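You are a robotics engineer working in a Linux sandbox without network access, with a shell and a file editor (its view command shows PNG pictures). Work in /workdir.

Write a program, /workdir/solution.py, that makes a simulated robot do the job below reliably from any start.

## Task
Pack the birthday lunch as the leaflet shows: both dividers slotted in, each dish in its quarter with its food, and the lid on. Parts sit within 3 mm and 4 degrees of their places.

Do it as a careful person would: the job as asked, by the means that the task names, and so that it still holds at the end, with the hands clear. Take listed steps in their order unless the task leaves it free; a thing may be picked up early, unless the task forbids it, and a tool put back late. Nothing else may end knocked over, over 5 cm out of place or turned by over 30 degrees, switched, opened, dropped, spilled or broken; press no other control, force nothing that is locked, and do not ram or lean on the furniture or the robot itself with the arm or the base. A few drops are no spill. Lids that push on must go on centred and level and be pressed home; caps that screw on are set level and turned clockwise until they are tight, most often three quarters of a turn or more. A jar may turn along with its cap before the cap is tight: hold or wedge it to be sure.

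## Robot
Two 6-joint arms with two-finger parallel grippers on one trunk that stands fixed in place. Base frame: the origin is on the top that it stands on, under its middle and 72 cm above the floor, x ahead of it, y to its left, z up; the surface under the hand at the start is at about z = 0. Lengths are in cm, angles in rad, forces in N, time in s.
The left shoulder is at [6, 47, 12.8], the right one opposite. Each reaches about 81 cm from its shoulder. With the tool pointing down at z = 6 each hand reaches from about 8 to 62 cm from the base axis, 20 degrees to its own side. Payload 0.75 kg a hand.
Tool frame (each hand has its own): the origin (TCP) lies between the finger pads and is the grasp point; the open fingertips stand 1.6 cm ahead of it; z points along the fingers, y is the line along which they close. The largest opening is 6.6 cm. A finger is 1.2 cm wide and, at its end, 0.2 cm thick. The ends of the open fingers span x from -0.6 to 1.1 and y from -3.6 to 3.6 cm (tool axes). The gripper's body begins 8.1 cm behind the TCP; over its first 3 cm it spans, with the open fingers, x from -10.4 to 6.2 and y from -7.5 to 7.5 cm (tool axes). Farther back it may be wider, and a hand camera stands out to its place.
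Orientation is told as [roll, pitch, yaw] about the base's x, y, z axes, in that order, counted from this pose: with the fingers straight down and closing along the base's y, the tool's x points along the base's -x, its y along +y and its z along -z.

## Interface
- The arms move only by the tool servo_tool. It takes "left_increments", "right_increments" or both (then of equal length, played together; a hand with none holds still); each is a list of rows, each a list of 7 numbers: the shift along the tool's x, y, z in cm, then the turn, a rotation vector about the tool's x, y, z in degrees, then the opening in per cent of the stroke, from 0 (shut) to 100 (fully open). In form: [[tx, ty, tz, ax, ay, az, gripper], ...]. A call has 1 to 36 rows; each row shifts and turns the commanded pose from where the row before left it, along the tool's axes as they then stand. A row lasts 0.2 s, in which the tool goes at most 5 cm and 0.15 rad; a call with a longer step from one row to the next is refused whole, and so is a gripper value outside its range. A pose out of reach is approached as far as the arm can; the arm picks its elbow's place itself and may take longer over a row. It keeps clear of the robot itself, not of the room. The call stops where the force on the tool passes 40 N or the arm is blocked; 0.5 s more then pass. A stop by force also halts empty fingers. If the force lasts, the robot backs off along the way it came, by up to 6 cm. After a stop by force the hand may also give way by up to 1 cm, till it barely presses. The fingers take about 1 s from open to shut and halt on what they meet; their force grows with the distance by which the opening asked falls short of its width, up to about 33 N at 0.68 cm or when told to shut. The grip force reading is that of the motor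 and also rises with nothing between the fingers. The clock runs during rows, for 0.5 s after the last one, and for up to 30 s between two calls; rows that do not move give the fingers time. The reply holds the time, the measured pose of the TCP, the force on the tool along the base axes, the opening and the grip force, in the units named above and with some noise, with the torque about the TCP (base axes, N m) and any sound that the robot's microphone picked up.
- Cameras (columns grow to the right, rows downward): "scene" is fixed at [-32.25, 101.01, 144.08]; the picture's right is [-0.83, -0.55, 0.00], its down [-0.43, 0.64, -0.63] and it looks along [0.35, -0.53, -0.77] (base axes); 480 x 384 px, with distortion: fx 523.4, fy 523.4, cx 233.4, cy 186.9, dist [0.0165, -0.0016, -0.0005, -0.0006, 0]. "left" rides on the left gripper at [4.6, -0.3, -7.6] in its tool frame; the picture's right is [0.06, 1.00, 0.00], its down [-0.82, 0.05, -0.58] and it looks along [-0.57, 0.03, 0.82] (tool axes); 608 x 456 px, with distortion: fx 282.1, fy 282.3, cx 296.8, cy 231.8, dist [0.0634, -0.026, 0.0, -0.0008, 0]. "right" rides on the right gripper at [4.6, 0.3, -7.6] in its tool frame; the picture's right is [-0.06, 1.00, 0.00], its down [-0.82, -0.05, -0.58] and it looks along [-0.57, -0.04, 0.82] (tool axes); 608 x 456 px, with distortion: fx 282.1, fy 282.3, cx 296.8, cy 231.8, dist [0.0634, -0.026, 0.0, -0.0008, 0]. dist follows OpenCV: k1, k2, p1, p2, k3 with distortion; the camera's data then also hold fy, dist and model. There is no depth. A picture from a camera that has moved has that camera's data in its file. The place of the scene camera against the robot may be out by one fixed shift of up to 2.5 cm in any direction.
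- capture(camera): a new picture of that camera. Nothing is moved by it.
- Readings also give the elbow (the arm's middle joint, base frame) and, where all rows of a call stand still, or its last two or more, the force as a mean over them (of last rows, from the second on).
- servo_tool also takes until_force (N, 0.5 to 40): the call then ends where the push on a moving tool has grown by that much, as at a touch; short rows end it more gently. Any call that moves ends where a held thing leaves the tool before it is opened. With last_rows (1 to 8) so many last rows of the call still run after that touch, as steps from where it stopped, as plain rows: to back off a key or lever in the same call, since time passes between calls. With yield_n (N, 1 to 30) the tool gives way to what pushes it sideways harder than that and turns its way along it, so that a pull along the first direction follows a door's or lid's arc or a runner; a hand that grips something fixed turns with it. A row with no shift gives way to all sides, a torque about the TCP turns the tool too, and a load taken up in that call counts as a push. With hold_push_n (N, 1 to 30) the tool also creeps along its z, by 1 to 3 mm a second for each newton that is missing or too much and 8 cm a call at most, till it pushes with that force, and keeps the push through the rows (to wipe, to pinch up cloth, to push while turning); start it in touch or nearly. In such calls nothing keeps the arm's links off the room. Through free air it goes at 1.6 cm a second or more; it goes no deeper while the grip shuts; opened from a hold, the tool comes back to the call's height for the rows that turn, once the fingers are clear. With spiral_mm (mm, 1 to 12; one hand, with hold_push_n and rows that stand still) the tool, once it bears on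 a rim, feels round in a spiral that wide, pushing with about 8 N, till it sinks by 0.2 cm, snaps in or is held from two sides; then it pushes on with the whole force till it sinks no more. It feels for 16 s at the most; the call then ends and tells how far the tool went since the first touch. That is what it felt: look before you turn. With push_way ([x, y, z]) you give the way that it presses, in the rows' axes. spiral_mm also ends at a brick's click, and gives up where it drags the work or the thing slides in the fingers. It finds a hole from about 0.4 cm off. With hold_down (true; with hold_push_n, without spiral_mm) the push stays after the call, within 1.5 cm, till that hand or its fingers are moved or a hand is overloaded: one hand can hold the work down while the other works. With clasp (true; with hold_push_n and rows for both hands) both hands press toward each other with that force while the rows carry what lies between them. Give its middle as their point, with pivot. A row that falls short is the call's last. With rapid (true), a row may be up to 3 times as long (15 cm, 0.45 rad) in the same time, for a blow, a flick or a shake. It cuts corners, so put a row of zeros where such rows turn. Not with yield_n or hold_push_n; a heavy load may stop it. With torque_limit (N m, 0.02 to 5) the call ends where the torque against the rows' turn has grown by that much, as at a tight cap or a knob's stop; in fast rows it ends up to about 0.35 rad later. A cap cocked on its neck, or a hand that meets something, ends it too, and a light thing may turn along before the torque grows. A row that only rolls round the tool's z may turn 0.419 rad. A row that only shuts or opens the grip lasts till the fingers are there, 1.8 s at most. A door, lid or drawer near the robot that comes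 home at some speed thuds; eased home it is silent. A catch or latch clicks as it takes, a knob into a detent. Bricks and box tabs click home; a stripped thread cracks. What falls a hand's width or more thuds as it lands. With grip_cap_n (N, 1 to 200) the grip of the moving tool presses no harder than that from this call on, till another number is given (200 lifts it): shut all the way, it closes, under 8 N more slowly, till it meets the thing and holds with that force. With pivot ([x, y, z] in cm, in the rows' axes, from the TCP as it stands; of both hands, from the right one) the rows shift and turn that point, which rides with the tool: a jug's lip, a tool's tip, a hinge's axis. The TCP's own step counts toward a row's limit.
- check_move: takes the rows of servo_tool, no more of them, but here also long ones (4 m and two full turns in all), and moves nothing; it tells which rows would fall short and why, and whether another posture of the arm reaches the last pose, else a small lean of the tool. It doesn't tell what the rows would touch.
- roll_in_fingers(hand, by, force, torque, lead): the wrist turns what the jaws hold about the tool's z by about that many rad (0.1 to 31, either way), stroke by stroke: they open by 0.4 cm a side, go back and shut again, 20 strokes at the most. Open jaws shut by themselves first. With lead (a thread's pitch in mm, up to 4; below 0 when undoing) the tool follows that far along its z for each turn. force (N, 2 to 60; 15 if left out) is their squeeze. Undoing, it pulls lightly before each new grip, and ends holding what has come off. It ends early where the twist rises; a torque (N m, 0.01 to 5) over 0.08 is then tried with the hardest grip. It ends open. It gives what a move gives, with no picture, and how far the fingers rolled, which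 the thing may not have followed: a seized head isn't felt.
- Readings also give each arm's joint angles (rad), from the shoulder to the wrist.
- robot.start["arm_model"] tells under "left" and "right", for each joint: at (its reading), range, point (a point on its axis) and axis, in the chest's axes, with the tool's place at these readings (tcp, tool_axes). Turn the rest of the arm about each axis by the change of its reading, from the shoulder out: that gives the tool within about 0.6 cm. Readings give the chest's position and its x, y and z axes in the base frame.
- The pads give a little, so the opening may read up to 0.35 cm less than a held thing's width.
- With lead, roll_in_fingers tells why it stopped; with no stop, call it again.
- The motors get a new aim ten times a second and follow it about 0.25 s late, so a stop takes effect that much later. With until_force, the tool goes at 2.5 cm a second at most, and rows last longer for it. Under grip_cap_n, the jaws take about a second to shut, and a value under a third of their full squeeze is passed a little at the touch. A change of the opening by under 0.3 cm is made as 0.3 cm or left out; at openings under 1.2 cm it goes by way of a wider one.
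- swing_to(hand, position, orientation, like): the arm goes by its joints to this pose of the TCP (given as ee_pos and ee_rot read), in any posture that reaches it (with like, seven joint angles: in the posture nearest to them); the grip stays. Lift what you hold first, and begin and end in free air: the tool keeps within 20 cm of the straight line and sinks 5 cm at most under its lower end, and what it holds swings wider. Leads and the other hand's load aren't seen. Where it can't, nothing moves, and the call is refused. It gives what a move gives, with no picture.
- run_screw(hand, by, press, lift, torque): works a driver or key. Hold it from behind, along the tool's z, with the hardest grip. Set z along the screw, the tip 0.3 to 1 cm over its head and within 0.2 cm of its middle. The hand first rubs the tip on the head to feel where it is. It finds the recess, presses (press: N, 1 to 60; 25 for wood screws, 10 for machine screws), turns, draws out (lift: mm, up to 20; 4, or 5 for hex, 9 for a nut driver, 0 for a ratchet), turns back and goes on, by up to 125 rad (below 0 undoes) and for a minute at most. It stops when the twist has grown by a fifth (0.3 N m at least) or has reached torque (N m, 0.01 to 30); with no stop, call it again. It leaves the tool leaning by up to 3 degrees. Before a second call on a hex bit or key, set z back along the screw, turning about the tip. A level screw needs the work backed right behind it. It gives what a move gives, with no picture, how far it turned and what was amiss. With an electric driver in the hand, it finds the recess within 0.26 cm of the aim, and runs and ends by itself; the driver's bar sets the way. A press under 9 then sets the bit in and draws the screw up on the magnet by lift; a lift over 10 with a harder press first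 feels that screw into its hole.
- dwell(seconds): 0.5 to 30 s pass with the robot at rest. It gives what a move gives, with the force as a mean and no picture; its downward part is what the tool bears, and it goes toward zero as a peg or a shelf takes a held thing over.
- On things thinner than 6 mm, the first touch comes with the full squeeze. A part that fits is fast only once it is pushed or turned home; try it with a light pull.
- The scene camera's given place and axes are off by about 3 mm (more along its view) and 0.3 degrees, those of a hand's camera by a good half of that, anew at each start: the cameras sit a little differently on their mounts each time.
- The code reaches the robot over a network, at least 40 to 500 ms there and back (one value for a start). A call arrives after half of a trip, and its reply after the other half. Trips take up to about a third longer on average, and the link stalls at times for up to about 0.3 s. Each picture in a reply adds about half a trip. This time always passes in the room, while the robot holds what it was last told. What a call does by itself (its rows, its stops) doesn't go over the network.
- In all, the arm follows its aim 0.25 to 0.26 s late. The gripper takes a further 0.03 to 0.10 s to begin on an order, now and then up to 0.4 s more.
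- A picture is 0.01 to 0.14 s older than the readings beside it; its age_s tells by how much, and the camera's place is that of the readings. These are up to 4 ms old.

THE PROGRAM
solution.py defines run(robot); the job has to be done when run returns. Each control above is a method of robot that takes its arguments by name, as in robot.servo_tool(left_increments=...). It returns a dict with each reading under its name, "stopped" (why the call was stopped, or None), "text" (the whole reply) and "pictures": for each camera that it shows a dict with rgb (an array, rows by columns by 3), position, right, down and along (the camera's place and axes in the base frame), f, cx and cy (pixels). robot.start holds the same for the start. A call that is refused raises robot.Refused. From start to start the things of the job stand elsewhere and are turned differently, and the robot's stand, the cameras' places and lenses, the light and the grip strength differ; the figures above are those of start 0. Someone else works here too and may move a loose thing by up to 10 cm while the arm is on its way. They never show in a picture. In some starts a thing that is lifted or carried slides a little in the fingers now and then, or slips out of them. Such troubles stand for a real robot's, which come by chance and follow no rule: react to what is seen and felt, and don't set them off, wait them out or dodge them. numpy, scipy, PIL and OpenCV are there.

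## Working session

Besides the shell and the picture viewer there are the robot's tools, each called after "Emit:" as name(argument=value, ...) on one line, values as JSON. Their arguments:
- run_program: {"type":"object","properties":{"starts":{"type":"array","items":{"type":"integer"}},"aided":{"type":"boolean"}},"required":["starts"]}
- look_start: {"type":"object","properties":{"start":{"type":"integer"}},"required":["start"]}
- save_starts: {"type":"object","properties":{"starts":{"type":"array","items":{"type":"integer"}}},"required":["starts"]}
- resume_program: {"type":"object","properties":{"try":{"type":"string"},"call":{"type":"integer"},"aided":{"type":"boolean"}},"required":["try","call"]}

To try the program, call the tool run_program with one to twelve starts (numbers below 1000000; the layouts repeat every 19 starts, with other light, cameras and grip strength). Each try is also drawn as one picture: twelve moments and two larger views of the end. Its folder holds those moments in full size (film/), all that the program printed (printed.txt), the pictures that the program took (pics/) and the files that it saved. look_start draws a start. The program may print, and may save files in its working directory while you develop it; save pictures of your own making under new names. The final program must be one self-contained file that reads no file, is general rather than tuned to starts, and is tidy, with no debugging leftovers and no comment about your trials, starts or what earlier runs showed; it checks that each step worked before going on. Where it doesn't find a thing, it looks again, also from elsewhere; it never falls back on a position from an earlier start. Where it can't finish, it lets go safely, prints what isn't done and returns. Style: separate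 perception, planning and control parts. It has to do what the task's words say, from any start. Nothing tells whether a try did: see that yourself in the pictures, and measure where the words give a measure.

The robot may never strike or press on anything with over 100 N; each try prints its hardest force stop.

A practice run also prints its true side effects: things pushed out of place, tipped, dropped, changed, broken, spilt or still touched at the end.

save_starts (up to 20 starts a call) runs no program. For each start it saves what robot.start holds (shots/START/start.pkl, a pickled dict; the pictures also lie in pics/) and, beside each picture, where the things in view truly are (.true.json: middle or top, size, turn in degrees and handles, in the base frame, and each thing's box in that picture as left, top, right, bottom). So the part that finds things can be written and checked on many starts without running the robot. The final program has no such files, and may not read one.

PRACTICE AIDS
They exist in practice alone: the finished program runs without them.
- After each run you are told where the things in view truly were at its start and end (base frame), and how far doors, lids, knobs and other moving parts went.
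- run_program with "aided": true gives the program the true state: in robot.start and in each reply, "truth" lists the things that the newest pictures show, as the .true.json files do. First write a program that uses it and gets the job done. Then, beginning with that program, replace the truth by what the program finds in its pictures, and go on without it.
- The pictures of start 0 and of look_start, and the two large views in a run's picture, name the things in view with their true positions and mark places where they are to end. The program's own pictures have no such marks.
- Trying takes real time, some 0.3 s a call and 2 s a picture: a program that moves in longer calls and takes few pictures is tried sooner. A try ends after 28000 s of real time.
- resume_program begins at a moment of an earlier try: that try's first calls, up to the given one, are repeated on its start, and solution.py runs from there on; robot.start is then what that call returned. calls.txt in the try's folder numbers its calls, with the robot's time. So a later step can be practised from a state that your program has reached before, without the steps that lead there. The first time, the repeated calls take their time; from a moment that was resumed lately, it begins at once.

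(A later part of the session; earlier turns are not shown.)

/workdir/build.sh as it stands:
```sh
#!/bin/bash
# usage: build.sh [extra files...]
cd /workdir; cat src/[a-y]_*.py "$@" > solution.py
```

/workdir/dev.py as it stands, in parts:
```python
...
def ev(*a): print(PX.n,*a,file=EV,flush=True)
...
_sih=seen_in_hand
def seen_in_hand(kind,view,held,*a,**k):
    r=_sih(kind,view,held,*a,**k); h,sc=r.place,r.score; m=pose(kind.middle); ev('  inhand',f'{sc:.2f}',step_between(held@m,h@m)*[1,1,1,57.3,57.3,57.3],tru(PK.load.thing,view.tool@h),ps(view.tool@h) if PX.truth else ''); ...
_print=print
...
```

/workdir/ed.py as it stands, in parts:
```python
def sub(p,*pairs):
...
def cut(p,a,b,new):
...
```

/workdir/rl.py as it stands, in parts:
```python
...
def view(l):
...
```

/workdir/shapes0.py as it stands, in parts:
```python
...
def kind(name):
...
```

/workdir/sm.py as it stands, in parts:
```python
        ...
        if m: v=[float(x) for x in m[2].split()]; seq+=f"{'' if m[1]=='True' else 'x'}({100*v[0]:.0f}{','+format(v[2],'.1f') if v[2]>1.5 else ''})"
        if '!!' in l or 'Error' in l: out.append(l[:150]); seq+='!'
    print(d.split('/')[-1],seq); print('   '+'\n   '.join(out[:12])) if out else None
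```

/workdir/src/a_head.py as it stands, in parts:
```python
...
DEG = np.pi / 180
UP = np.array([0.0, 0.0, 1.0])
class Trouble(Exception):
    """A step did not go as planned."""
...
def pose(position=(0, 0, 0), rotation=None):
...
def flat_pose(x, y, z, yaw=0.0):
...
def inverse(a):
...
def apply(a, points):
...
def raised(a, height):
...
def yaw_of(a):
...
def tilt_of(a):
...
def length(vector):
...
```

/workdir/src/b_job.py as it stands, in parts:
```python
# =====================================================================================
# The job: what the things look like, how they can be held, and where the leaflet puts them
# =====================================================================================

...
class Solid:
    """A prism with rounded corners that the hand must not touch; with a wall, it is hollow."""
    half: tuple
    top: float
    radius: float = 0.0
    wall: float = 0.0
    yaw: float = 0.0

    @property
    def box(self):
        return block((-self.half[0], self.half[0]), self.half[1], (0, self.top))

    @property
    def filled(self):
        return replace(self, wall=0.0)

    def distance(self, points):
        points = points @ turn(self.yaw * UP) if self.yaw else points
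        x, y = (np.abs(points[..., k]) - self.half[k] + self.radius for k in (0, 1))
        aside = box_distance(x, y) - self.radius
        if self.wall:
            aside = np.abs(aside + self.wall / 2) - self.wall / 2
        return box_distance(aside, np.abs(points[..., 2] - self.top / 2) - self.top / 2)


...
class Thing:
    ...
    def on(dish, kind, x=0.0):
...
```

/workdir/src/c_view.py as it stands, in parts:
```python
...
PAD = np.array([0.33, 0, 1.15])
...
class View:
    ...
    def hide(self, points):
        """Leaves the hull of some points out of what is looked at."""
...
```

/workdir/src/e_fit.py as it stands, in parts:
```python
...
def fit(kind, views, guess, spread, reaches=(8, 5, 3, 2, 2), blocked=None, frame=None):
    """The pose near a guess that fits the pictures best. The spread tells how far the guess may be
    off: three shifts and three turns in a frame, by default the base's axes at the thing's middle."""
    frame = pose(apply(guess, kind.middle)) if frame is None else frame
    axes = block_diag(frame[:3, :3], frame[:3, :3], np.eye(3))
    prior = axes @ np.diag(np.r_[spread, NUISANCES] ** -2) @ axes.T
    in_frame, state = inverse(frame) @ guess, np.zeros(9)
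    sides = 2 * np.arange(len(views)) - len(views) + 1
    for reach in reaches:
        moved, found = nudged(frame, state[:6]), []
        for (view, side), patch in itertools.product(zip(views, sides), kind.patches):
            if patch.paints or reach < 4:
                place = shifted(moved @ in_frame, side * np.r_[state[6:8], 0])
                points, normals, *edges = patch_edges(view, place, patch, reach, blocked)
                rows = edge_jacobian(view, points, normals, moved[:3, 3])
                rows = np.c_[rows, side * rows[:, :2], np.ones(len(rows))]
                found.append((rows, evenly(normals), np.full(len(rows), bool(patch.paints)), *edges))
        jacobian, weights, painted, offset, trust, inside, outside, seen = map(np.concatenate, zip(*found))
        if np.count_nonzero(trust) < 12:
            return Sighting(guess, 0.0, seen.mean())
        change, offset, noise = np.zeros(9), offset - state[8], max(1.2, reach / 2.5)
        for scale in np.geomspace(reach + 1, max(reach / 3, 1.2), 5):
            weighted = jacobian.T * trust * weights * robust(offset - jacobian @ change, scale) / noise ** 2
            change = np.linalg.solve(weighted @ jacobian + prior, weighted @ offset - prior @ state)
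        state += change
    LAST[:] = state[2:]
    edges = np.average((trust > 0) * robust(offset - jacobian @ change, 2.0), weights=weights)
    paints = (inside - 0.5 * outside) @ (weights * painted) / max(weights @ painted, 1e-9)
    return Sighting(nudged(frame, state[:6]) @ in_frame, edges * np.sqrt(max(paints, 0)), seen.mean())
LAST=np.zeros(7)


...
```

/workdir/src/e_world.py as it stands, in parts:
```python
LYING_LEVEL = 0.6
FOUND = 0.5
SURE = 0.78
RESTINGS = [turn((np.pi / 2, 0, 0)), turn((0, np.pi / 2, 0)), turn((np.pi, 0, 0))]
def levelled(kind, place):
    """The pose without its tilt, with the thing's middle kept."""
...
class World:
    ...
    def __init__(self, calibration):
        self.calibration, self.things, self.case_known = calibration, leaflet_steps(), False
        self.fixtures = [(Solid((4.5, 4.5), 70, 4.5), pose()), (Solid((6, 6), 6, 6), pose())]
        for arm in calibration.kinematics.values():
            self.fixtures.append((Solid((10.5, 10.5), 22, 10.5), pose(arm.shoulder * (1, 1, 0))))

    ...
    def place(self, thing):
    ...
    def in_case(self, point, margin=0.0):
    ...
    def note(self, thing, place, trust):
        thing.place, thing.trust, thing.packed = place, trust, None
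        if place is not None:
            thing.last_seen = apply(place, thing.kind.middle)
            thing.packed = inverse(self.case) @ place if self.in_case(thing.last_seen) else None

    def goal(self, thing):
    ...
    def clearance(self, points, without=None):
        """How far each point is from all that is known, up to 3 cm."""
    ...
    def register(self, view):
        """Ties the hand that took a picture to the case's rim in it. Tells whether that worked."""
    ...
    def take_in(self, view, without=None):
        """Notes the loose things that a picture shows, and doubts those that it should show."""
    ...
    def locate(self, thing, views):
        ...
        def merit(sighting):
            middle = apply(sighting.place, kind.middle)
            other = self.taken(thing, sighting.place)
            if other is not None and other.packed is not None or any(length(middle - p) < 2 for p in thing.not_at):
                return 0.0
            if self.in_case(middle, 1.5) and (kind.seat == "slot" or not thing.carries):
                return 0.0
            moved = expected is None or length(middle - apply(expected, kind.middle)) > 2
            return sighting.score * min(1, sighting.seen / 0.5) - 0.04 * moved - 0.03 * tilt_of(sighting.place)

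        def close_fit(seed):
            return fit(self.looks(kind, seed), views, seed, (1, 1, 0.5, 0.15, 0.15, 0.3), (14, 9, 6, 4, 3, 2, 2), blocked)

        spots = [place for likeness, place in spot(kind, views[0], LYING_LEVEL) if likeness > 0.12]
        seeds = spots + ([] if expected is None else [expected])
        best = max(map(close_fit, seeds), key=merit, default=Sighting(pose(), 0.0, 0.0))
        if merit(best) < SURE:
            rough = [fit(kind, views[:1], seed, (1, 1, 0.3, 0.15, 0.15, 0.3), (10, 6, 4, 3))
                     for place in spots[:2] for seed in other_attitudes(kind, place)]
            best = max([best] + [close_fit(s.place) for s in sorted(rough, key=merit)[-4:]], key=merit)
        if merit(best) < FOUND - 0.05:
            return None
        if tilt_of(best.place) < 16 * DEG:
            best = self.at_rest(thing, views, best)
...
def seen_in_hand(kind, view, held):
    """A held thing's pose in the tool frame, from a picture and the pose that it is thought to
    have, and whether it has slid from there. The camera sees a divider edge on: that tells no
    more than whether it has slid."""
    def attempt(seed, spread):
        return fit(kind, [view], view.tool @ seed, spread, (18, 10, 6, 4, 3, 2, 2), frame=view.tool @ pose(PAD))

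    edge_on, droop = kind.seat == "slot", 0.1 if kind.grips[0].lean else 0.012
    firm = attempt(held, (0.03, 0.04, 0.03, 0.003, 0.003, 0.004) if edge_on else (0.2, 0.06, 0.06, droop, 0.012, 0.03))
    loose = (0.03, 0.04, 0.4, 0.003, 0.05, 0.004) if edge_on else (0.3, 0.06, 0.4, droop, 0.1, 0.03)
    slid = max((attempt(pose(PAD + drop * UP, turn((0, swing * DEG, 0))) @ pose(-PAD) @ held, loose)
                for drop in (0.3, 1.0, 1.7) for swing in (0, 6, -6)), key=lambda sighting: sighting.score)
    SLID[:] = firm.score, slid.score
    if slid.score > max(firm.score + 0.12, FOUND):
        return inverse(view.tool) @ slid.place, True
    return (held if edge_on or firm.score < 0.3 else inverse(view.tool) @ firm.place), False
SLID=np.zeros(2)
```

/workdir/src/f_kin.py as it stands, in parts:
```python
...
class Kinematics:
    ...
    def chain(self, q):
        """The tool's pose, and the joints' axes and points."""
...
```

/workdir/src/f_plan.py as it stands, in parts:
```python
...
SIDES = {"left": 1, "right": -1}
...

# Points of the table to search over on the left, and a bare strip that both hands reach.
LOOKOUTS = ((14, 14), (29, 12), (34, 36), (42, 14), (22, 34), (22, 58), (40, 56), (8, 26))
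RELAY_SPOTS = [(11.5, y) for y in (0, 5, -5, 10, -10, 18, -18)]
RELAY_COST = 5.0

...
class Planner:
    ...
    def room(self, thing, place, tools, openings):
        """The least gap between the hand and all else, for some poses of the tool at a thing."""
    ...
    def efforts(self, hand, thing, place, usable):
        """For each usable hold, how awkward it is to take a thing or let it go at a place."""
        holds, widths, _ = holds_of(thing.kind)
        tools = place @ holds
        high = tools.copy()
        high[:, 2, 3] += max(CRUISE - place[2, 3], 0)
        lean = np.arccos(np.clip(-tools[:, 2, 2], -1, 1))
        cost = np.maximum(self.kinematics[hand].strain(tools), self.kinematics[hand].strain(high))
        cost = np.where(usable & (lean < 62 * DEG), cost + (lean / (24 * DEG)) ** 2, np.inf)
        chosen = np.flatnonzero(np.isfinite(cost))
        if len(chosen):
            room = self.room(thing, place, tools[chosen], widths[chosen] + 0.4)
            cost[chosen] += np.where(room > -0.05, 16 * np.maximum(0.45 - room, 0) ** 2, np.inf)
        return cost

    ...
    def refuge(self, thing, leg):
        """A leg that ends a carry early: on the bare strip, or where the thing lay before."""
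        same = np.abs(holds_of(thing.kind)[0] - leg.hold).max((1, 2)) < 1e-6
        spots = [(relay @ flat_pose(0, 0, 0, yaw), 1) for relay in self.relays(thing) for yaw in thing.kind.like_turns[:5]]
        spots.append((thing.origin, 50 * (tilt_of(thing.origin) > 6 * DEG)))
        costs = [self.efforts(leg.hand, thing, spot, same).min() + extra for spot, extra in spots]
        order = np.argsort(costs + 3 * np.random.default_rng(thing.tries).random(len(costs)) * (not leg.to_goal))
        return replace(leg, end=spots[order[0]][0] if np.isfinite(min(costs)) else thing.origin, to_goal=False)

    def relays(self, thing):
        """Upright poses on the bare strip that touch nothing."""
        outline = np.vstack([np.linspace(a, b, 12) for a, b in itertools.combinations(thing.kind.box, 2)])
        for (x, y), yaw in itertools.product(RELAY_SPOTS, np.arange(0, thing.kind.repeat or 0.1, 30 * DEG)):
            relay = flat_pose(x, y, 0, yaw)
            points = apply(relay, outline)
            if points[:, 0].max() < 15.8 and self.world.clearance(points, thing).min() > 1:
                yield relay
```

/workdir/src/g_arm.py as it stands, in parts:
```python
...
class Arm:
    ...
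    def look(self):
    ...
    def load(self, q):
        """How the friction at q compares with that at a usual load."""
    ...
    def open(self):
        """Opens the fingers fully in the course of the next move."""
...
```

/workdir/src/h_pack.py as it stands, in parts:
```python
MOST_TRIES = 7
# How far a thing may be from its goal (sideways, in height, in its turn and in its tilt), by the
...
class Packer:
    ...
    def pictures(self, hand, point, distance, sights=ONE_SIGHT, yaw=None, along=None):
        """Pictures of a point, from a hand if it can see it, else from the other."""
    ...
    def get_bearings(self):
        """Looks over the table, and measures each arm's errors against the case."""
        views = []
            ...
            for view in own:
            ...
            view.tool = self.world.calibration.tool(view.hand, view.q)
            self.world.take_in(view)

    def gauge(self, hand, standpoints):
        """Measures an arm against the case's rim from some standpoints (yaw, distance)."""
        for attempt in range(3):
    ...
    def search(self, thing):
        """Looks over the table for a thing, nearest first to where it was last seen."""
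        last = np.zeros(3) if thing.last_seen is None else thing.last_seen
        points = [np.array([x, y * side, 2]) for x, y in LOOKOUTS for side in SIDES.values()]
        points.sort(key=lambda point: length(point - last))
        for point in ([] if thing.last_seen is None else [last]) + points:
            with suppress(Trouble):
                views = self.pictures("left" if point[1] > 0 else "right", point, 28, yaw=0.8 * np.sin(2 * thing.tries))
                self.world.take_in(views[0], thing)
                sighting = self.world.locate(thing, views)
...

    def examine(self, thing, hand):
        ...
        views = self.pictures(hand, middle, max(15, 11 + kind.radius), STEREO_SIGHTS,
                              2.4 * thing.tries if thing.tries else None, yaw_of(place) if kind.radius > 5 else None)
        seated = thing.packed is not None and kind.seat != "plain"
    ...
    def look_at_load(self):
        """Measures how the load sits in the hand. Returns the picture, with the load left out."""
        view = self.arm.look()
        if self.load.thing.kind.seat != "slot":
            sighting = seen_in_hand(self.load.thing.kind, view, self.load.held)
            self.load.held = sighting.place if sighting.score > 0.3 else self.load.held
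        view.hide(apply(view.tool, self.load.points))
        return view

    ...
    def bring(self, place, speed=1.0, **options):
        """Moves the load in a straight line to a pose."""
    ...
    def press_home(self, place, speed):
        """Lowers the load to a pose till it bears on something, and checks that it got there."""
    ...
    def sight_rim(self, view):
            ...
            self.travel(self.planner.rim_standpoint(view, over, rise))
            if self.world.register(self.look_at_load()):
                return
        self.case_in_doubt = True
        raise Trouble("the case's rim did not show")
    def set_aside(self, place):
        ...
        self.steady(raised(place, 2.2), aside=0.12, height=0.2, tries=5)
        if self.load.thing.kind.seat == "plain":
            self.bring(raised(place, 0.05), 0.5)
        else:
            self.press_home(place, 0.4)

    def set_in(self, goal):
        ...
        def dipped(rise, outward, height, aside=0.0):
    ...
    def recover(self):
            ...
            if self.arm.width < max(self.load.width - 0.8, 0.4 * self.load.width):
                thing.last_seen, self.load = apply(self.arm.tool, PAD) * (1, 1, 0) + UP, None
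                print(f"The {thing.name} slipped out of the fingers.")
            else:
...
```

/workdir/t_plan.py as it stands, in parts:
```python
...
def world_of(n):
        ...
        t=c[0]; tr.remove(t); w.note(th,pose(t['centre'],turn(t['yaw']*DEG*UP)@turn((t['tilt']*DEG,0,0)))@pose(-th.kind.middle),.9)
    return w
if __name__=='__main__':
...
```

```bash
cd /workdir && cat > tmp/e.py <<'EOF'
from ed import *
sub('e_fit.py',"    LAST[:] = state[2:]\n","","LAST=np.zeros(7)\n","")
sub('e_world.py',
"""    SLID[:] = firm.score, slid.score
    if slid.score > max(firm.score + 0.12, FOUND):
        return inverse(view.tool) @ slid.place, True
""","""    gone = length(apply(slid.place, kind.box) - apply(firm.place, kind.box)).max()
    if slid.score > max(firm.score + 0.12, FOUND) and gone > 0.5:
        return inverse(view.tool) @ slid.place, True
""","SLID=np.zeros(2)\n","",
"""            thing.last_seen = apply(place, thing.kind.middle)
            thing.packed = inverse(self.case) @ place if self.in_case(thing.last_seen) else None
""","""            thing.last = place
            thing.packed = inverse(self.case) @ place if self.in_case(apply(place, thing.kind.middle)) else None

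    def note_stands(self):
        \"\"\"Takes the table round the loose things to be covered by the stand and the board that they came on.\"\"\"
        for thing in self.things[:-1]:
            if thing.place is not None:
                half = (13, 3.5) if thing.kind.seat == "slot" else (7, 7) if thing.kind.is_food else (12, 12)
                self.stands.append((Solid(half, 9, half[1]), flat_pose(*thing.place[:2, 3], -1, yaw_of(thing.place))))

    def is_bare(self, points):
        \"\"\"Whether the table itself lies under all these points.\"\"\"
        outside = points[points[:, 0] > BARE_STRIP]
        return all(np.all(solid.distance(apply(inverse(place), outside)) > 0) for solid, place in self.stands)
""",
"LYING_LEVEL = 0.6\n","LYING_LEVEL = 0.6\nBARE_STRIP = 15.8   # up to this far ahead, the table is the robot's own\n",
"""        self.fixtures = [(Solid((4.5""","""        self.stands = []
        self.fixtures = [(Solid((4.5""",
"""            return sighting.score * min(1, sighting.seen / 0.5) - 0.04 * moved - 0.03 * tilt_of(sighting.place)
""","""            doubts = 0.04 * moved + 0.03 * tilt_of(sighting.place) + (0.35 * other.trust if other else 0)
            return sighting.score * min(1, sighting.seen / 0.5) - doubts
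""",
"""        seeds = spots + ([] if expected is None else [expected])
""","""        known = (thing.last, thing.origin) if expected is None else (expected,)
        seeds = spots + [place for place in known if place is not None]
""")
sub('f_plan.py',
"""# Points of the table to search over on the left, and a bare strip that both hands reach.""",
"""# Points of the table to search over on the left, and spots where a thing may be put down on its way.""",
"RELAY_SPOTS = [(11.5, y) for y in (0, 5, -5, 10, -10, 18, -18)]\n",
"""RELAY_SPOTS = [(x, side * y) for x, y in ((11.5, 0), (11.5, 5), (11.5, 10), (11.5, 18), (9, 9), (18, 0), (25, 0), (32, 0),
                                         (37, 0), (18, 7), (25, 7), (35, 6), (9, 13)) for side in (1, -1) if y or side > 0]
""",
"room > -0.05, 16","room > -0.25, 16",
'''"""A leg that ends a carry early: on the bare strip, or where the thing lay before."""''','''"""A leg that ends a carry early: on the bare table, or where the thing lay before."""''',
"spots.append((thing.origin, 50 * (tilt_of(thing.origin) > 6 * DEG)))","spots.append((thing.origin, 50 * (tilt_of(thing.origin) > 6 * DEG or thing.kind.seat == \"slot\")))",
)
cut('f_plan.py','    def relays(self','\n\n# ======','''    def relays(self, thing):
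        """Upright poses that touch nothing, at the first few spots of bare table that have room."""
        outline = np.vstack([np.linspace(a, b, 12) for a, b in itertools.combinations(thing.kind.box, 2)])

        def has_room(relay):
            points = apply(relay, outline)
            return self.world.is_bare(points) and self.world.clearance(points, thing).min() > 1

        yaws = np.arange(0, thing.kind.repeat or 0.1, 30 * DEG)
        by_spot = ([*filter(has_room, (flat_pose(x, y, 0, yaw) for yaw in yaws))] for x, y in RELAY_SPOTS)
        return itertools.chain(*itertools.islice(filter(len, by_spot), 8))
''')
sub('h_pack.py',"MOST_TRIES = 7","MOST_TRIES = 12",
"""            self.world.take_in(view)

    def gauge""","""            self.world.take_in(view)
        self.world.note_stands()

    def gauge""",
"""        last = np.zeros(3) if thing.last_seen is None else thing.last_seen
        points = [np.array([x, y * side, 2]) for x, y in LOOKOUTS for side in SIDES.values()]
        points.sort(key=lambda point: length(point - last))
        for point in ([] if thing.last_seen is None else [last]) + points:
            with suppress(Trouble):
                views = self.pictures("left" if point[1] > 0 else "right", point, 28, yaw=0.8 * np.sin(2 * thing.tries))
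""","""        targets = [(np.array([x, y * side, 2]), None) for x, y in LOOKOUTS for side in SIDES.values()]
        if thing.last is not None:
            targets.append((apply(thing.last, thing.kind.middle), thing.kind.heading_at(thing.last)))
            targets.sort(key=lambda target: length(target[0] - thing.last[:3, 3]))
        for point, along in targets:
            with suppress(Trouble):
                views = self.pictures("left" if point[1] > 0 else "right", point, 28,
                                      yaw=0.8 * np.sin(2 * thing.tries), along=along)
""",
"yaw_of(place) if kind.radius > 5 else None)","kind.heading_at(place))",
"""        view = self.arm.look()
        if self.load.thing.kind.seat != "slot":
            sighting = seen_in_hand(self.load.thing.kind, view, self.load.held)
            self.load.held = sighting.place if sighting.score > 0.3 else self.load.held
        view.hide(apply(view.tool, self.load.points))
""","""        view, load = self.arm.look(), self.load
        load.held, slid = seen_in_hand(load.thing.kind, view, load.held)
        if slid and load.leg.to_goal and load.thing.kind.seat != "plain":
            raise Trouble(f"the {load.thing.name} has slid in the fingers")
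        view.hide(apply(view.tool, load.points))
""",
"""        if self.load.thing.kind.seat == "plain":
            self.bring(raised(place, 0.05), 0.5)
        else:
            self.press_home(place, 0.4)
""","""        if self.load.thing.kind.seat == "plain":
            self.bring(raised(place, 0.05), 0.5)
        else:
            self.bring(raised(place, -1.0), 0.4, until_force=12)
""",
"""        self.world.register(self.look_at_load())
        self.bring(dipped(1.4, -0.45, 5.05), 0.5)
""","""        if not self.world.register(self.look_at_load()):
            self.case_in_doubt = True
            raise Trouble("the case's rim did not show")
        self.bring(dipped(1.4, -0.45, 5.05), 0.5)
""",
"""                thing.last_seen, self.load = apply(self.arm.tool, PAD) * (1, 1, 0) + UP, None
""","""                fallen = levelled(thing.kind, self.arm.tool @ self.load.held)
                thing.last, self.load = raised(fallen, LYING_LEVEL - fallen[2, 3]), None
""")
sub('b_job.py',"""    @property
    def like_turns(self):
        return np.arange(0, 2 * np.pi - 0.01, self.repeat or 15 * DEG)
""","""    @property
    def like_turns(self):
        return np.arange(0, 2 * np.pi - 0.01, self.repeat or 15 * DEG)

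    def heading_at(self, place):
        \"\"\"Which way a long thing runs; None for the others.\"\"\"
        return yaw_of(place) if self.radius > 5 else None
""")
sub('/workdir/dev.py',"r=_sih(kind,view,held,*a,**k); h,sc=r.place,r.score; m=pose(kind.middle); ev('  inhand',f'{sc:.2f}',","r=_sih(kind,view,held,*a,**k); h,sc=r; m=pose(kind.middle); ev('  inhand','SLID' if sc else 'firm',")
sub('/workdir/sm.py',"if '!!' in l or","if 'SLID' in l: seq+='~'\n        if '!!' in l or")
EOF
./py tmp/e.py && ./build.sh dev.py && ./py -c "import solution" && rm -f events.txt && sed -i 's/^    return w$/    w.note_stands(); return w/' t_plan.py && ./py t_plan.py 0 2 6 8
```

```text
Traceback (most recent call last):
  File "/workdir/tmp/e.py", line 50, in <module>
    cut('f_plan.py','    def relays(self','\n\n# ======','''    def relays(self, thing):
    ~~~^^^^^^^^^^^^^^^^^^^^^^^^^^^^^^^^^^^^^^^^^^^^^^^^^^^^^^^^^^^^^^^^^^^^^^^^^^^^^^^^^
  File "/workdir/ed.py", line 7, in cut
    p=p if '/' in p else '/workdir/src/'+p; s=open(p).read(); i=s.index(a); j=s.index(b,i) if b else len(s); open(p,'w').write(s[:i]+new+s[j:])
                                                                              ~~~~~~~^^^^^
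ValueError: substring not found
```

```bash
cd /workdir && python3 - <<'EOF'
s=open('tmp/e.py').read()
s="from ed import *\n"+s[s.index("cut('f_plan.py'"):].replace("'\\n\\n# ======'","None").replace("filter(len, by_spot), 8))\n","filter(len, by_spot), 8))\n\n\n")
open('tmp/e.py','w').write(s)
EOF
./py tmp/e.py && ./build.sh dev.py && ./py -c "import solution" && rm -f events.txt && sed -i 's/^    return w$/    w.note_stands(); return w/' t_plan.py && ./py t_plan.py 0 2 6 8
```

```text
0 y=-4 lo:r0(1) sh:r0(1) pi:l0(0) wh:l25(4) gr:l13(4) bl:l7(1) om:l0(6)r0(1) om:l12(3) sa:l0(0) ri:l6(2) pu:l18(6) li:r0(0) 6s
2 y=-6 lo:r0(1) sh:r0(1) pi:l0(0) wh:l0(5)r0(0) gr:l18(5) bl:l7(1) om:l25(5) om:r6(3) sa:l0(2) ri:l6(2) pu:l0(7)r6(2) li:r0(0) 8s
6 y=-16 lo:r0(1) sh:r0(1) pi:r18(2) wh:l0(5)r0(0) gr:l4(6)r7(1) bl:l18(6) om:l6(6)r0(1) om:l0(6)r0(1) sa:l25(4) ri:l18(4) pu:l0(7)r6(2) li:r0(0) 11s
8 y=15 lo:l12(1) sh:l18(4) pi:l0(0) wh:l0(0) gr:l7(1) bl:l7(1) om:l18(2) om:l35(8) sa:l6(0) ri:l6(2) pu:l6(2) li:r35(5) 5s
```

Emit:
run_program(starts=[4,5,6,7,8,9,10,11], aided=true)

```text
start 4: the program ran to its end; ended at 980 s after 714 calls; force stops 0; side effects: none; picture: runs/022_start4/film.png
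truly, at the start (base frame, cm): lacquer lunch case middle [27.2, -6.3, 2.8], turned -93.0 degrees; long divider middle [29.5, -25.0, 2.8], turned 0.0 degrees; short divider middle [29.5, -29.4, 2.8], turned 0.0 degrees; blue oblong dish middle [44.2, 30.3, 1.8], turned -102.0 degrees; green oblong dish middle [41.6, 18.1, 1.8], turned -102.0 degrees; white round dish middle [35.4, 28.1, 2.2], turned -102.0 degrees; pink round dish middle [32.8, 15.8, 2.2], turned -102.0 degrees; grilled salmon piece middle [27.5, 33.7, 1.8], turned 69.0 degrees; omelette slice middle [22.4, 38.9, 2.0], turned 93.0 degrees; omelette slice middle [18.3, 17.3, 2.0], turned 71.0 degrees; simmered pumpkin piece middle [32.7, 40.8, 1.9], turned -59.0 degrees; moulded rice middle [28.5, 22.6, 2.4], turned -102.0 degrees; lacquer lid middle [30.5, -43.5, 1.5], turned 0.0 degrees; divider stand middle [29.5, -27.2, 1.0], turned 0.0 degrees; cypress serving board middle [33.0, 24.5, 0.4], turned -102.0 degrees; birthday lunch leaflet middle [55.5, -5.0, 13.3], turned -90.0 degrees
truly, at the end (base frame, cm): lacquer lunch case middle [26.9, -6.1, 2.8], turned -93.0 degrees; simmered pumpkin piece middle [31.2, -12.2, 2.5], turned -4.0 degrees; lacquer lid middle [26.9, -6.1, 6.4], turned 87.0 degrees; divider stand middle [29.5, -27.4, 1.0], turned 0.0 degrees; cypress serving board middle [33.0, 24.5, 0.4], turned -102.0 degrees
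pumpkin: the pumpkin lies elsewhere than it was seen
packed
calls 714 t 979.9

start 5: the program ran to its end; ended at 337 s after 213 calls; force stops 0; side effects: none; picture: runs/022_start5/film.png
truly, at the start (base frame, cm): lacquer lunch case middle [28.0, -5.0, 2.8], turned -90.0 degrees; long divider middle [28.3, -24.8, 2.8], turned 1.0 degrees; short divider middle [28.3, -29.2, 2.8], turned 1.0 degrees; blue oblong dish middle [44.2, 30.3, 1.8], turned -102.0 degrees; green oblong dish middle [41.6, 18.1, 1.8], turned -102.0 degrees; white round dish middle [35.4, 28.1, 2.2], turned -102.0 degrees; pink round dish middle [32.8, 15.8, 2.2], turned -102.0 degrees; grilled salmon piece middle [25.3, 39.0, 1.8], turned -178.0 degrees; omelette slice middle [16.4, 36.3, 1.2], turned 128.0 degrees; omelette slice middle [15.3, 19.2, 1.2], turned -83.0 degrees; simmered pumpkin piece middle [32.0, 36.5, 2.3], turned -102.0 degrees; moulded rice middle [28.5, 22.6, 2.4], turned -102.0 degrees; lacquer lid middle [30.5, -43.5, 1.5], turned 0.0 degrees; cypress serving board middle [33.0, 24.5, 0.4], turned -102.0 degrees; birthday lunch leaflet middle [55.9, -5.3, 13.3], turned -91.0 degrees; divider stand middle [28.3, -27.0, 1.0], turned 1.0 degrees
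truly, at the end (base frame, cm): lacquer lunch case middle [28.0, -5.1, 2.8], turned -90.0 degrees; long divider middle [28.0, -5.1, 2.6], turned -90.0 degrees; short divider middle [28.1, -5.0, 2.6], turned 0.0 degrees; blue oblong dish middle [44.2, 30.3, 1.8], turned -102.0 degrees; green oblong dish middle [23.4, -10.9, 1.6], turned 92.0 degrees; white round dish middle [32.7, -10.9, 2.0], turned -174.0 degrees; pink round dish middle [23.3, 0.7, 2.0], turned 170.0 degrees; grilled salmon piece middle [25.3, 39.0, 1.8], turned -178.0 degrees; omelette slice middle [16.4, 36.3, 1.2], turned 128.0 degrees; omelette slice middle [15.3, 19.2, 1.2], turned -83.0 degrees; simmered pumpkin piece middle [32.0, 36.5, 2.3], turned -102.0 degrees; moulded rice middle [28.5, 22.6, 2.4], turned -102.0 degrees; lacquer lid middle [30.5, -43.5, 1.5], turned 0.0 degrees; divider stand middle [28.3, -27.1, 1.0], turned 1.0 degrees; cypress serving board middle [33.0, 24.5, 0.4], turned -102.0 degrees
green dish: there is no free way to a pose
green dish: there is no free way to a pose
green dish: there is no free way to a pose
green dish: there is no free way to a pose
green dish: there is no free way to a pose
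green dish: there is no free way to a pose
green dish: there is no free way to a pose
green dish: there is no free way to a pose
green dish: there is no free way to a pose
green dish: there is no free way to a pose
green dish: there is no free way to a pose
green dish: there is no free way to a pose
STOPPED the green dish could not be put in its place
calls 213 t 337.0

start 6: the program ran to its end; ended at 2972 s after 2126 calls; force stops 0; side effects: none; picture: runs/022_start6/film.png
truly, at the start (base frame, cm): lacquer lunch case middle [26.7, -16.5, 2.8], turned -95.0 degrees; long divider middle [29.3, -35.5, 2.8], turned 0.0 degrees; short divider middle [29.3, -39.9, 2.8], turned 0.0 degrees; blue oblong dish middle [44.2, 20.3, 1.8], turned -102.0 degrees; green oblong dish middle [41.6, 8.1, 1.8], turned -102.0 degrees; white round dish middle [35.4, 18.1, 2.2], turned -102.0 degrees; pink round dish middle [32.8, 5.8, 2.2], turned -102.0 degrees; grilled salmon piece middle [25.5, 24.8, 1.8], turned -102.0 degrees; omelette slice middle [13.2, 31.8, 1.2], turned -141.0 degrees; omelette slice middle [17.3, 17.3, 1.2], turned 22.0 degrees; simmered pumpkin piece middle [32.0, 26.5, 2.3], turned -102.0 degrees; moulded rice middle [28.5, 12.6, 2.4], turned -102.0 degrees; lacquer lid middle [30.5, -53.5, 1.5], turned 0.0 degrees; cypress serving board middle [33.0, 14.5, 0.4], turned -102.0 degrees; divider stand middle [29.3, -37.7, 1.0], turned 0.0 degrees; birthday lunch leaflet middle [56.9, -16.1, 13.3], turned -92.0 degrees
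truly, at the end (base frame, cm): lacquer lunch case middle [27.1, -15.4, 2.8], turned -95.0 degrees; simmered pumpkin piece middle [31.2, -21.6, 2.5], turned -96.0 degrees; lacquer lid middle [27.1, -15.4, 6.4], turned 85.0 degrees; divider stand middle [29.2, -37.8, 1.0], turned 0.0 degrees; cypress serving board middle [33.0, 14.5, 0.4], turned -102.0 degrees; birthday lunch leaflet middle [56.9, -16.1, 13.3], turned -92.0 degrees
green dish: there is no free way to a pose
green dish: there is no free way to a pose
STOPPED the lid could not be put in its place
calls 2126 t 2972.4

start 7: the program ran to its end; ended at 1240 s after 674 calls; force stops 0; side effects: none; picture: runs/022_start7/film.png
truly, at the start (base frame, cm): lacquer lunch case middle [26.9, -8.5, 2.8], turned -89.0 degrees; long divider middle [29.5, -25.0, 2.8], turned 0.0 degrees; short divider middle [29.5, -29.4, 2.8], turned 0.0 degrees; blue oblong dish middle [44.2, 30.3, 1.8], turned -102.0 degrees; green oblong dish middle [41.6, 18.1, 1.8], turned -102.0 degrees; white round dish middle [35.4, 28.1, 2.2], turned -102.0 degrees; pink round dish middle [32.8, 15.8, 2.2], turned -102.0 degrees; grilled salmon piece middle [26.6, 33.5, 1.8], turned -53.0 degrees; omelette slice middle [17.0, 34.6, 1.2], turned 78.0 degrees; omelette slice middle [10.8, 15.5, 1.2], turned 121.0 degrees; simmered pumpkin piece middle [35.4, 40.2, 1.9], turned -123.0 degrees; moulded rice middle [27.2, 25.3, 2.4], turned -65.0 degrees; lacquer lid middle [30.5, -43.5, 1.5], turned 0.0 degrees; divider stand middle [29.5, -27.2, 1.0], turned 0.0 degrees; cypress serving board middle [33.0, 24.5, 0.4], turned -102.0 degrees; birthday lunch leaflet middle [55.5, -5.0, 13.3], turned -90.0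 degrees
truly, at the end (base frame, cm): lacquer lunch case middle [27.2, -8.3, 2.8], turned -89.0 degrees; simmered pumpkin piece middle [32.1, -14.0, 2.5], turned 1.0 degrees; lacquer lid middle [27.2, -8.4, 6.4], turned 91.0 degrees; divider stand middle [29.5, -27.1, 1.0], turned 0.0 degrees; cypress serving board middle [33.0, 24.5, 0.4], turned -102.0 degrees
white dish: the white dish is no longer where it was
white dish: the white dish lies elsewhere than it was seen
green dish: there is no free way to a pose
green dish: there is no free way to a pose
lid: the lid did not go all the way down
packed
calls 674 t 1240.1

start 8: the program ran to its end; ended at 1409 s after 923 calls; force stops 0; side effects: none; picture: runs/022_start8/film.png
truly, at the start (base frame, cm): lacquer lunch case middle [28.0, 15.0, 2.8], turned -90.0 degrees; long divider middle [28.0, -4.9, 2.8], turned -4.0 degrees; short divider middle [27.7, -9.3, 2.8], turned -4.0 degrees; blue oblong dish middle [44.2, 50.3, 1.8], turned -102.0 degrees; green oblong dish middle [41.6, 38.1, 1.8], turned -102.0 degrees; white round dish middle [35.4, 48.1, 2.2], turned -102.0 degrees; pink round dish middle [32.8, 35.9, 2.2], turned -102.0 degrees; grilled salmon piece middle [25.5, 54.8, 1.8], turned -102.0 degrees; omelette slice middle [18.3, 58.7, 1.2], turned -108.0 degrees; omelette slice middle [15.4, 33.6, 1.6], turned -157.0 degrees; simmered pumpkin piece middle [36.0, 55.7, 2.3], turned 103.0 degrees; moulded rice middle [25.1, 46.9, 2.4], turned -41.0 degrees; lacquer lid middle [30.5, -23.5, 1.5], turned 0.0 degrees; cypress serving board middle [33.0, 44.5, 0.4], turned -102.0 degrees; birthday lunch leaflet middle [56.9, 15.3, 13.3], turned -90.0 degrees
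truly, at the end (base frame, cm): lacquer lunch case middle [28.4, 15.3, 2.8], turned -90.0 degrees; long divider middle [28.4, 15.3, 2.6], turned -90.0 degrees; short divider middle [28.4, 15.3, 2.6], turned 0.0 degrees; blue oblong dish middle [32.9, 21.1, 1.6], turned 90.0 degrees; green oblong dish middle [23.7, 9.3, 1.6], turned 88.0 degrees; white round dish middle [33.1, 9.5, 2.0], turned 139.0 degrees; pink round dish middle [23.6, 21.0, 2.0], turned 169.0 degrees; grilled salmon piece middle [32.9, 20.9, 2.0], turned -88.0 degrees; omelette slice middle [23.8, 11.2, 2.2], turned -89.0 degrees; omelette slice middle [23.7, 7.3, 2.2], turned 90.0 degrees; simmered pumpkin piece middle [33.1, 9.5, 2.5], turned 0.0 degrees; moulded rice middle [23.7, 20.9, 2.6], turned 127.0 degrees; lacquer lid middle [28.4, 15.3, 6.4], turned 90.0 degrees; cypress serving board middle [33.1, 44.5, 0.4], turned -102.0 degrees; divider stand middle [27.8, -7.1, 1.0], turned -4.0 degrees; birthday lunch leaflet middle [56.9, 15.3, 13.3], turned -90.0 degrees
long divider: the long divider has slid in the fingers
white dish: the white dish is no longer where it was
white dish: the white dish lies elsewhere than it was seen
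packed
calls 923 t 1408.8

start 9: the program ran to its end; ended at 457 s after 265 calls; force stops 0; side effects: none; picture: runs/022_start9/film.png
truly, at the start (base frame, cm): lacquer lunch case middle [28.0, -5.0, 2.8], turned -90.0 degrees; long divider middle [29.0, -25.2, 2.8], turned -6.0 degrees; short divider middle [28.6, -29.6, 2.8], turned -6.0 degrees; blue oblong dish middle [44.2, 30.3, 1.8], turned -102.0 degrees; green oblong dish middle [41.6, 18.1, 1.8], turned -102.0 degrees; white round dish middle [32.4, 25.6, 2.2], turned -42.0 degrees; pink round dish middle [32.8, 15.8, 2.2], turned -102.0 degrees; grilled salmon piece middle [25.5, 34.8, 1.8], turned -102.0 degrees; omelette slice middle [16.4, 33.1, 1.2], turned -36.0 degrees; omelette slice middle [12.7, 18.0, 1.2], turned -108.0 degrees; simmered pumpkin piece middle [35.4, 40.4, 1.8], turned 44.0 degrees; moulded rice middle [25.1, 28.3, 2.4], turned 0.0 degrees; lacquer lid middle [30.5, -43.5, 1.5], turned 0.0 degrees; cypress serving board middle [33.0, 24.5, 0.4], turned -102.0 degrees; divider stand middle [28.8, -27.4, 1.0], turned -6.0 degrees; birthday lunch leaflet middle [55.5, -5.0, 13.3], turned -90.0 degrees
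truly, at the end (base frame, cm): lacquer lunch case middle [27.9, -5.3, 2.8], turned -90.0 degrees; long divider middle [27.9, -5.3, 2.6], turned 90.0 degrees; short divider middle [27.9, -5.3, 2.6], turned 180.0 degrees; blue oblong dish middle [44.2, 30.3, 1.8], turned -102.0 degrees; green oblong dish middle [22.3, -11.3, 1.6], turned 92.0 degrees; white round dish middle [32.6, -11.1, 2.0], turned -117.0 degrees; pink round dish middle [23.1, 0.6, 2.0], turned 166.0 degrees; grilled salmon piece middle [25.5, 34.8, 1.8], turned -102.0 degrees; omelette slice middle [16.4, 33.1, 1.2], turned -36.0 degrees; omelette slice middle [12.7, 18.0, 1.2], turned -108.0 degrees; simmered pumpkin piece middle [35.3, 40.4, 1.8], turned 44.0 degrees; moulded rice middle [25.1, 28.3, 2.4], turned 0.0 degrees; lacquer lid middle [30.5, -43.5, 1.5], turned 0.0 degrees; divider stand middle [28.7, -27.6, 1.0], turned -5.0 degrees; cypress serving board middle [33.0, 24.5, 0.4], turned -102.0 degrees
green dish: there is no free way to a pose
green dish: there is no free way to a pose
green dish: there is no free way to a pose
green dish: there is no free way to a pose
green dish: there is no free way to a pose
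green dish: there is no free way to a pose
green dish: there is no free way to a pose
green dish: there is no free way to a pose
green dish: there is no free way to a pose
green dish: there is no free way to a pose
green dish: there is no free way to a pose
green dish: there is no free way to a pose
STOPPED the green dish could not be put in its place
calls 265 t 456.8

start 10: the program ran to its end; ended at 1241 s after 679 calls; force stops 0; side effects: shokado white is still touched; picture: runs/022_start10/film.png
truly, at the start (base frame, cm): lacquer lunch case middle [27.3, -7.3, 2.8], turned -91.0 degrees; long divider middle [29.1, -25.6, 2.8], turned 0.0 degrees; short divider middle [29.1, -30.0, 2.8], turned 0.0 degrees; blue oblong dish middle [44.5, 30.5, 1.8], turned -102.0 degrees; green oblong dish middle [42.0, 18.2, 1.8], turned -102.0 degrees; white round dish middle [35.8, 28.2, 2.2], turned -102.0 degrees; pink round dish middle [33.3, 15.9, 2.2], turned -102.0 degrees; grilled salmon piece middle [25.8, 34.8, 1.8], turned -102.0 degrees; omelette slice middle [22.5, 37.3, 2.0], turned -82.0 degrees; omelette slice middle [15.2, 23.6, 1.2], turned 66.0 degrees; simmered pumpkin piece middle [36.1, 40.2, 1.9], turned -129.0 degrees; moulded rice middle [29.0, 22.6, 2.4], turned -102.0 degrees; lacquer lid middle [30.5, -43.5, 1.5], turned 0.0 degrees; birthday lunch leaflet middle [57.2, -9.5, 13.3], turned -86.0 degrees; cypress serving board middle [33.4, 24.6, 0.4], turned -102.0 degrees; divider stand middle [29.1, -27.8, 1.0], turned 0.0 degrees
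truly, at the end (base frame, cm): lacquer lunch case middle [26.2, -8.8, 2.8], turned -106.0 degrees; long divider middle [26.2, -8.8, 2.6], turned -106.0 degrees; short divider middle [26.2, -8.8, 2.6], turned -16.0 degrees; blue oblong dish middle [32.4, -4.5, 1.6], turned 73.0 degrees; green oblong dish middle [20.0, -13.1, 1.6], turned -104.0 degrees; white round dish middle [27.5, -44.0, 13.4], turned 96.0 degrees; pink round dish middle [23.1, -1.8, 2.0], turned 154.0 degrees; grilled salmon piece middle [32.4, -4.4, 2.0], turned -104.0 degrees; omelette slice middle [20.7, -11.2, 2.2], turned -105.0 degrees; omelette slice middle [19.5, -15.0, 2.2], turned -107.0 degrees; simmered pumpkin piece middle [27.8, -44.0, 13.9], turned -179.0 degrees; moulded rice middle [23.2, -1.8, 2.6], turned -34.0 degrees; lacquer lid middle [30.5, -43.5, 1.5], turned 0.0 degrees; divider stand middle [29.1, -27.9, 1.0], turned 0.0 degrees; cypress serving board middle [33.4, 24.6, 0.4], turned -102.0 degrees
pumpkin: the pumpkin is not where it was seen
pumpkin: the pumpkin is not where it was seen
pumpkin: the pumpkin is not where it was seen
pumpkin: the pumpkin is not where it was seen
pumpkin: the pumpkin is not where it was seen
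pumpkin: the pumpkin is not where it was seen
pumpkin: the pumpkin is not where it was seen
pumpkin: the pumpkin is not where it was seen
pumpkin: the pumpkin is not where it was seen
pumpkin: the pumpkin is not where it was seen
pumpkin: the case's rim did not show
pumpkin: the pumpkin is not where it was seen
STOPPED the pumpkin could not be put in its place
calls 679 t 1240.7

start 11: the program ran to its end; ended at 1 s after 1 calls; force stops 0; side effects: none; picture: runs/022_start11/film.png
truly, at the start (base frame, cm): lacquer lunch case middle [27.5, 4.3, 2.8], turned -91.0 degrees; long divider middle [29.5, -15.0, 2.8], turned 0.0 degrees; short divider middle [29.5, -19.4, 2.8], turned 0.0 degrees; blue oblong dish middle [44.2, 40.3, 1.8], turned -102.0 degrees; green oblong dish middle [41.6, 28.1, 1.8], turned -102.0 degrees; white round dish middle [35.4, 38.1, 2.2], turned -102.0 degrees; pink round dish middle [32.8, 25.8, 2.2], turned -102.0 degrees; grilled salmon piece middle [25.5, 44.8, 1.8], turned -102.0 degrees; omelette slice middle [23.6, 36.0, 2.0], turned -102.0 degrees; omelette slice middle [14.6, 31.7, 1.2], turned -119.0 degrees; simmered pumpkin piece middle [32.0, 46.5, 2.3], turned -102.0 degrees; moulded rice middle [28.5, 32.6, 2.4], turned -102.0 degrees; lacquer lid middle [30.5, -33.5, 1.5], turned 0.0 degrees; birthday lunch leaflet middle [56.4, 3.5, 13.3], turned -91.0 degrees; divider stand middle [29.5, -17.2, 1.0], turned 0.0 degrees; cypress serving board middle [33.0, 34.5, 0.4], turned -102.0 degrees
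truly, at the end (base frame, cm): lacquer lunch case middle [27.5, 4.3, 2.8], turned -91.0 degrees; long divider middle [29.5, -15.0, 2.8], turned 0.0 degrees; short divider middle [29.5, -19.4, 2.8], turned 0.0 degrees; blue oblong dish middle [44.2, 40.3, 1.8], turned -102.0 degrees; green oblong dish middle [41.6, 28.1, 1.8], turned -102.0 degrees; white round dish middle [35.4, 38.1, 2.2], turned -102.0 degrees; pink round dish middle [32.8, 25.8, 2.2], turned -102.0 degrees; grilled salmon piece middle [25.5, 44.8, 1.8], turned -102.0 degrees; omelette slice middle [23.6, 36.0, 2.0], turned -102.0 degrees; omelette slice middle [14.6, 31.7, 1.2], turned -119.0 degrees; simmered pumpkin piece middle [32.0, 46.5, 2.3], turned -102.0 degrees; moulded rice middle [28.5, 32.6, 2.4], turned -102.0 degrees; lacquer lid middle [30.5, -33.5, 1.5], turned 0.0 degrees; birthday lunch leaflet middle [56.4, 3.5, 13.3], turned -91.0 degrees; divider stand middle [29.5, -17.2, 1.0], turned 0.0 degrees; cypress serving board middle [33.0, 34.5, 0.4], turned -102.0 degrees
STOPPED there is no free way to a pose
calls 1 t 1.1
```

```bash
cd /workdir && ./py sm.py 022 | cut -c1-700 | grep -v "no free way\|not where" ; cat runs/022_start11/texts.txt | cut -c1-300; tail -25 runs/022_start5/events.txt | cut -c1-200
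```

```text
022_start10  |36 long R(13) |70 short R(13) |125 pink Lx(20)L(13) |187 white lR(3) |243 green lR(9,1.7) |308 blue L(3) |346 omele lR(5)lR(11) |458 salmo L~(9) |495 rice L(10) |532 pumpk lR!!!!!!!!!!!!!
   674 !! pumpkin: the case's rim did not show
022_start11 !
022_start4  |36 long R(18) |71 short R(9) |106 pink L(11) |137 white lR(10) |192 green Lx(46,3.2)Rx(30)Rx(29)R(18) |343 blue L(6) |387 omele lRx(20)Rx(18)R(10)L(11,1.6) |520 salmo L(7) |552 rice L(6) |583 pumpk !lR(7) |647 pink (4) |651 white (7) |655 green (21) |659 blue (8) |663 omele (8)(12,1.9) |671 salmo (5) |675 rice (6) |679 pumpk (7) |683 lid R(34)
   583 !! pumpkin: the pumpkin lies elsewhere than it was seen
022_start5  |36 long R(10) |70 short R(8) |103 pink L(6) |130 white lR(8) |183 green L~!!!!!!!!!!!!!
022_start6  |34 long R(6) |71 short R(27) |104 pink R(9) |146 white lR(6) |210 green l!!R(3) |273 blue L~x(15,3.3)R(12) |356 omele lR(5)lR(9) |504 salmo L(10) |543 rice Lx(20)R(3) |621 pumpk lR(14) |678 pink (16) |682 white (7) |686 green (3) |691 blue (10) |695 omele (5)(6) |703 salmo (16) |707 rice (1) |712 pumpk (14) |716 lid Rx(10)Rx(17)rRx(26)Rx(20)rRx(22)Rx(12)rRx(19)Rx(14)rRx(4)Rx(10)rRx(21)Rx(12)rRx(18)Rx(8)rRx(9)Rx(25)rRx(37)Rx(25)rRx(17)Rx(15)rRx(45)Rx(36)rRx(19)Rx(19)rRx(21)Rx(16)rRx(38)Rx(23)rRx(26)Rx(23)rRx(22)Rx(23)rRx(27)Rx(22)rRx(15)R!
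   2125 !! STOPPED the lid could not be put in its place
022_start7  |36 long R(18) |68 short R(3) |114 pink Lx(23)Lx(33)L(13) |201 white l!!R(13) |267 green l!!R(5) |324 blue L~(16) |357 omele R(8)Lx(19)R(9) |447 salmo L(9) |478 rice L(6) |511 pumpk lR(8) |565 pink (9) |569 white (13) |573 green (7) |577 blue (8,1.5) |581 omele (10)(11) |589 salmo (10) |593 rice (7) |597 pumpk (9) |601 lid R!R(19)
   230 !! white dish: the white dish is no longer where it was
   235 !! white dish: the white dish lies elsewhere than it was seen
   622 !! lid: the lid did not go all the way down
022_start8  |35 long L~!L(5) |101 short L(10) |151 pink L(6) |181 white !!Lx(19)Lx(25)Lx(28)L(7) |306 green L(6) |342 blue Lx(23)L(15) |422 omele L~x(197,100.6)l~L(7)L(8) |545 salmo Lx(18)L~x(47,1.6)L~x(39)L~(21) |653 rice Lx(19)L(14) |712 pumpk L(3) |752 pink (7) |756 white (8) |760 green x(49)L(21,2.0) |803 blue (16) |807 omele x(71,176.7)L(2)x(32)L(22) |872 salmo (20) |877 rice (17) |881 pumpk (2) |886 lid R(57)
   53 !! long divider: the long divider has slid in the fingers
   183 !! white dish: the white dish is no longer where it was
   187 !! white dish: the white dish lies elsewhere than it was seen
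022_start9  |36 long R(6) |72 short R(20) |115 pink L(15) |163 white lR(1) |223 green L!!!!!!!!!!!!!
1 swing_to right t=1.1 pos=[35.13, -3.56, 21.38] F=[-0.9, -0.3, 0.5] w=6.6 ff=0.0 | 
167   inhand firm [-0.    0.   -0.   -0.06 -0.02 -0.09] true(32.6 -10.8 2.6 y-174.0 t0) (32.92 -10.92 2.78 y-75.0 t0.3)
172   steady True 4 [-0.04  0.03  0.03  0.34  0.16 -0.11]
178 locate white dish r 0.99/0.85 (32.93 -10.98 0.61 y1.4 t0.0) true(32.7 -10.9 0.6 y-174.0 t0)
178   home True [0.08 0.01 0.   0.02] (5.80 4.65 0.61 y91.3 t0.0)
183 locate green dish l 0.77/0.90 (42.05 17.86 0.81 y77.9 t0.1) true(41.6 18.1 0.8 y-102.0 t0)
185   confirm 0.85/0.85 [ 0.04  0.06 -0.01  0.54]
189   confirm 0.88/0.74 [-0.06 -0.03  0.03 -0.13]
192   took l goal cost 5.1 pitch 18 w 0.22
193   inhand firm [-0.24 -0.15  0.4   9.25 -0.18  3.08] true(41.5 18.0 6.5 y-102.0 t10) (41.80 17.92 7.03 y78.5 t9.6)
196   inhand SLID [-0.2  -0.03  0.69  0.74  2.14  0.07] true(25.7 -11.2 5.9 y93.0 t10) (26.02 -11.29 6.68 y-86.8 t9.5)
203   inhand firm [ 0.   -0.01 -0.01  0.45  0.05  0.09] true(23.7 -10.9 1.8 y93.0 t10) (24.19 -11.02 2.46 y-87.4 t10.2)
210   steady True 6 [ 0.06  0.01  0.05 -0.28 -0.08 -0.22]
212 !! green dish: there is no free way to a pose
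212 !! green dish: there is no free way to a pose
212 !! green dish: there is no free way to a pose
212 !! green dish: there is no free way to a pose
212 !! green dish: there is no free way to a pose
212 !! green dish: there is no free way to a pose
212 !! green dish: there is no free way to a pose
212 !! green dish: there is no free way to a pose
212 !! green dish: there is no free way to a pose
212 !! green dish: there is no free way to a pose
212 !! green dish: there is no free way to a pose
212 !! green dish: there is no free way to a pose
212 !! STOPPED the green dish could not be put in its place
```

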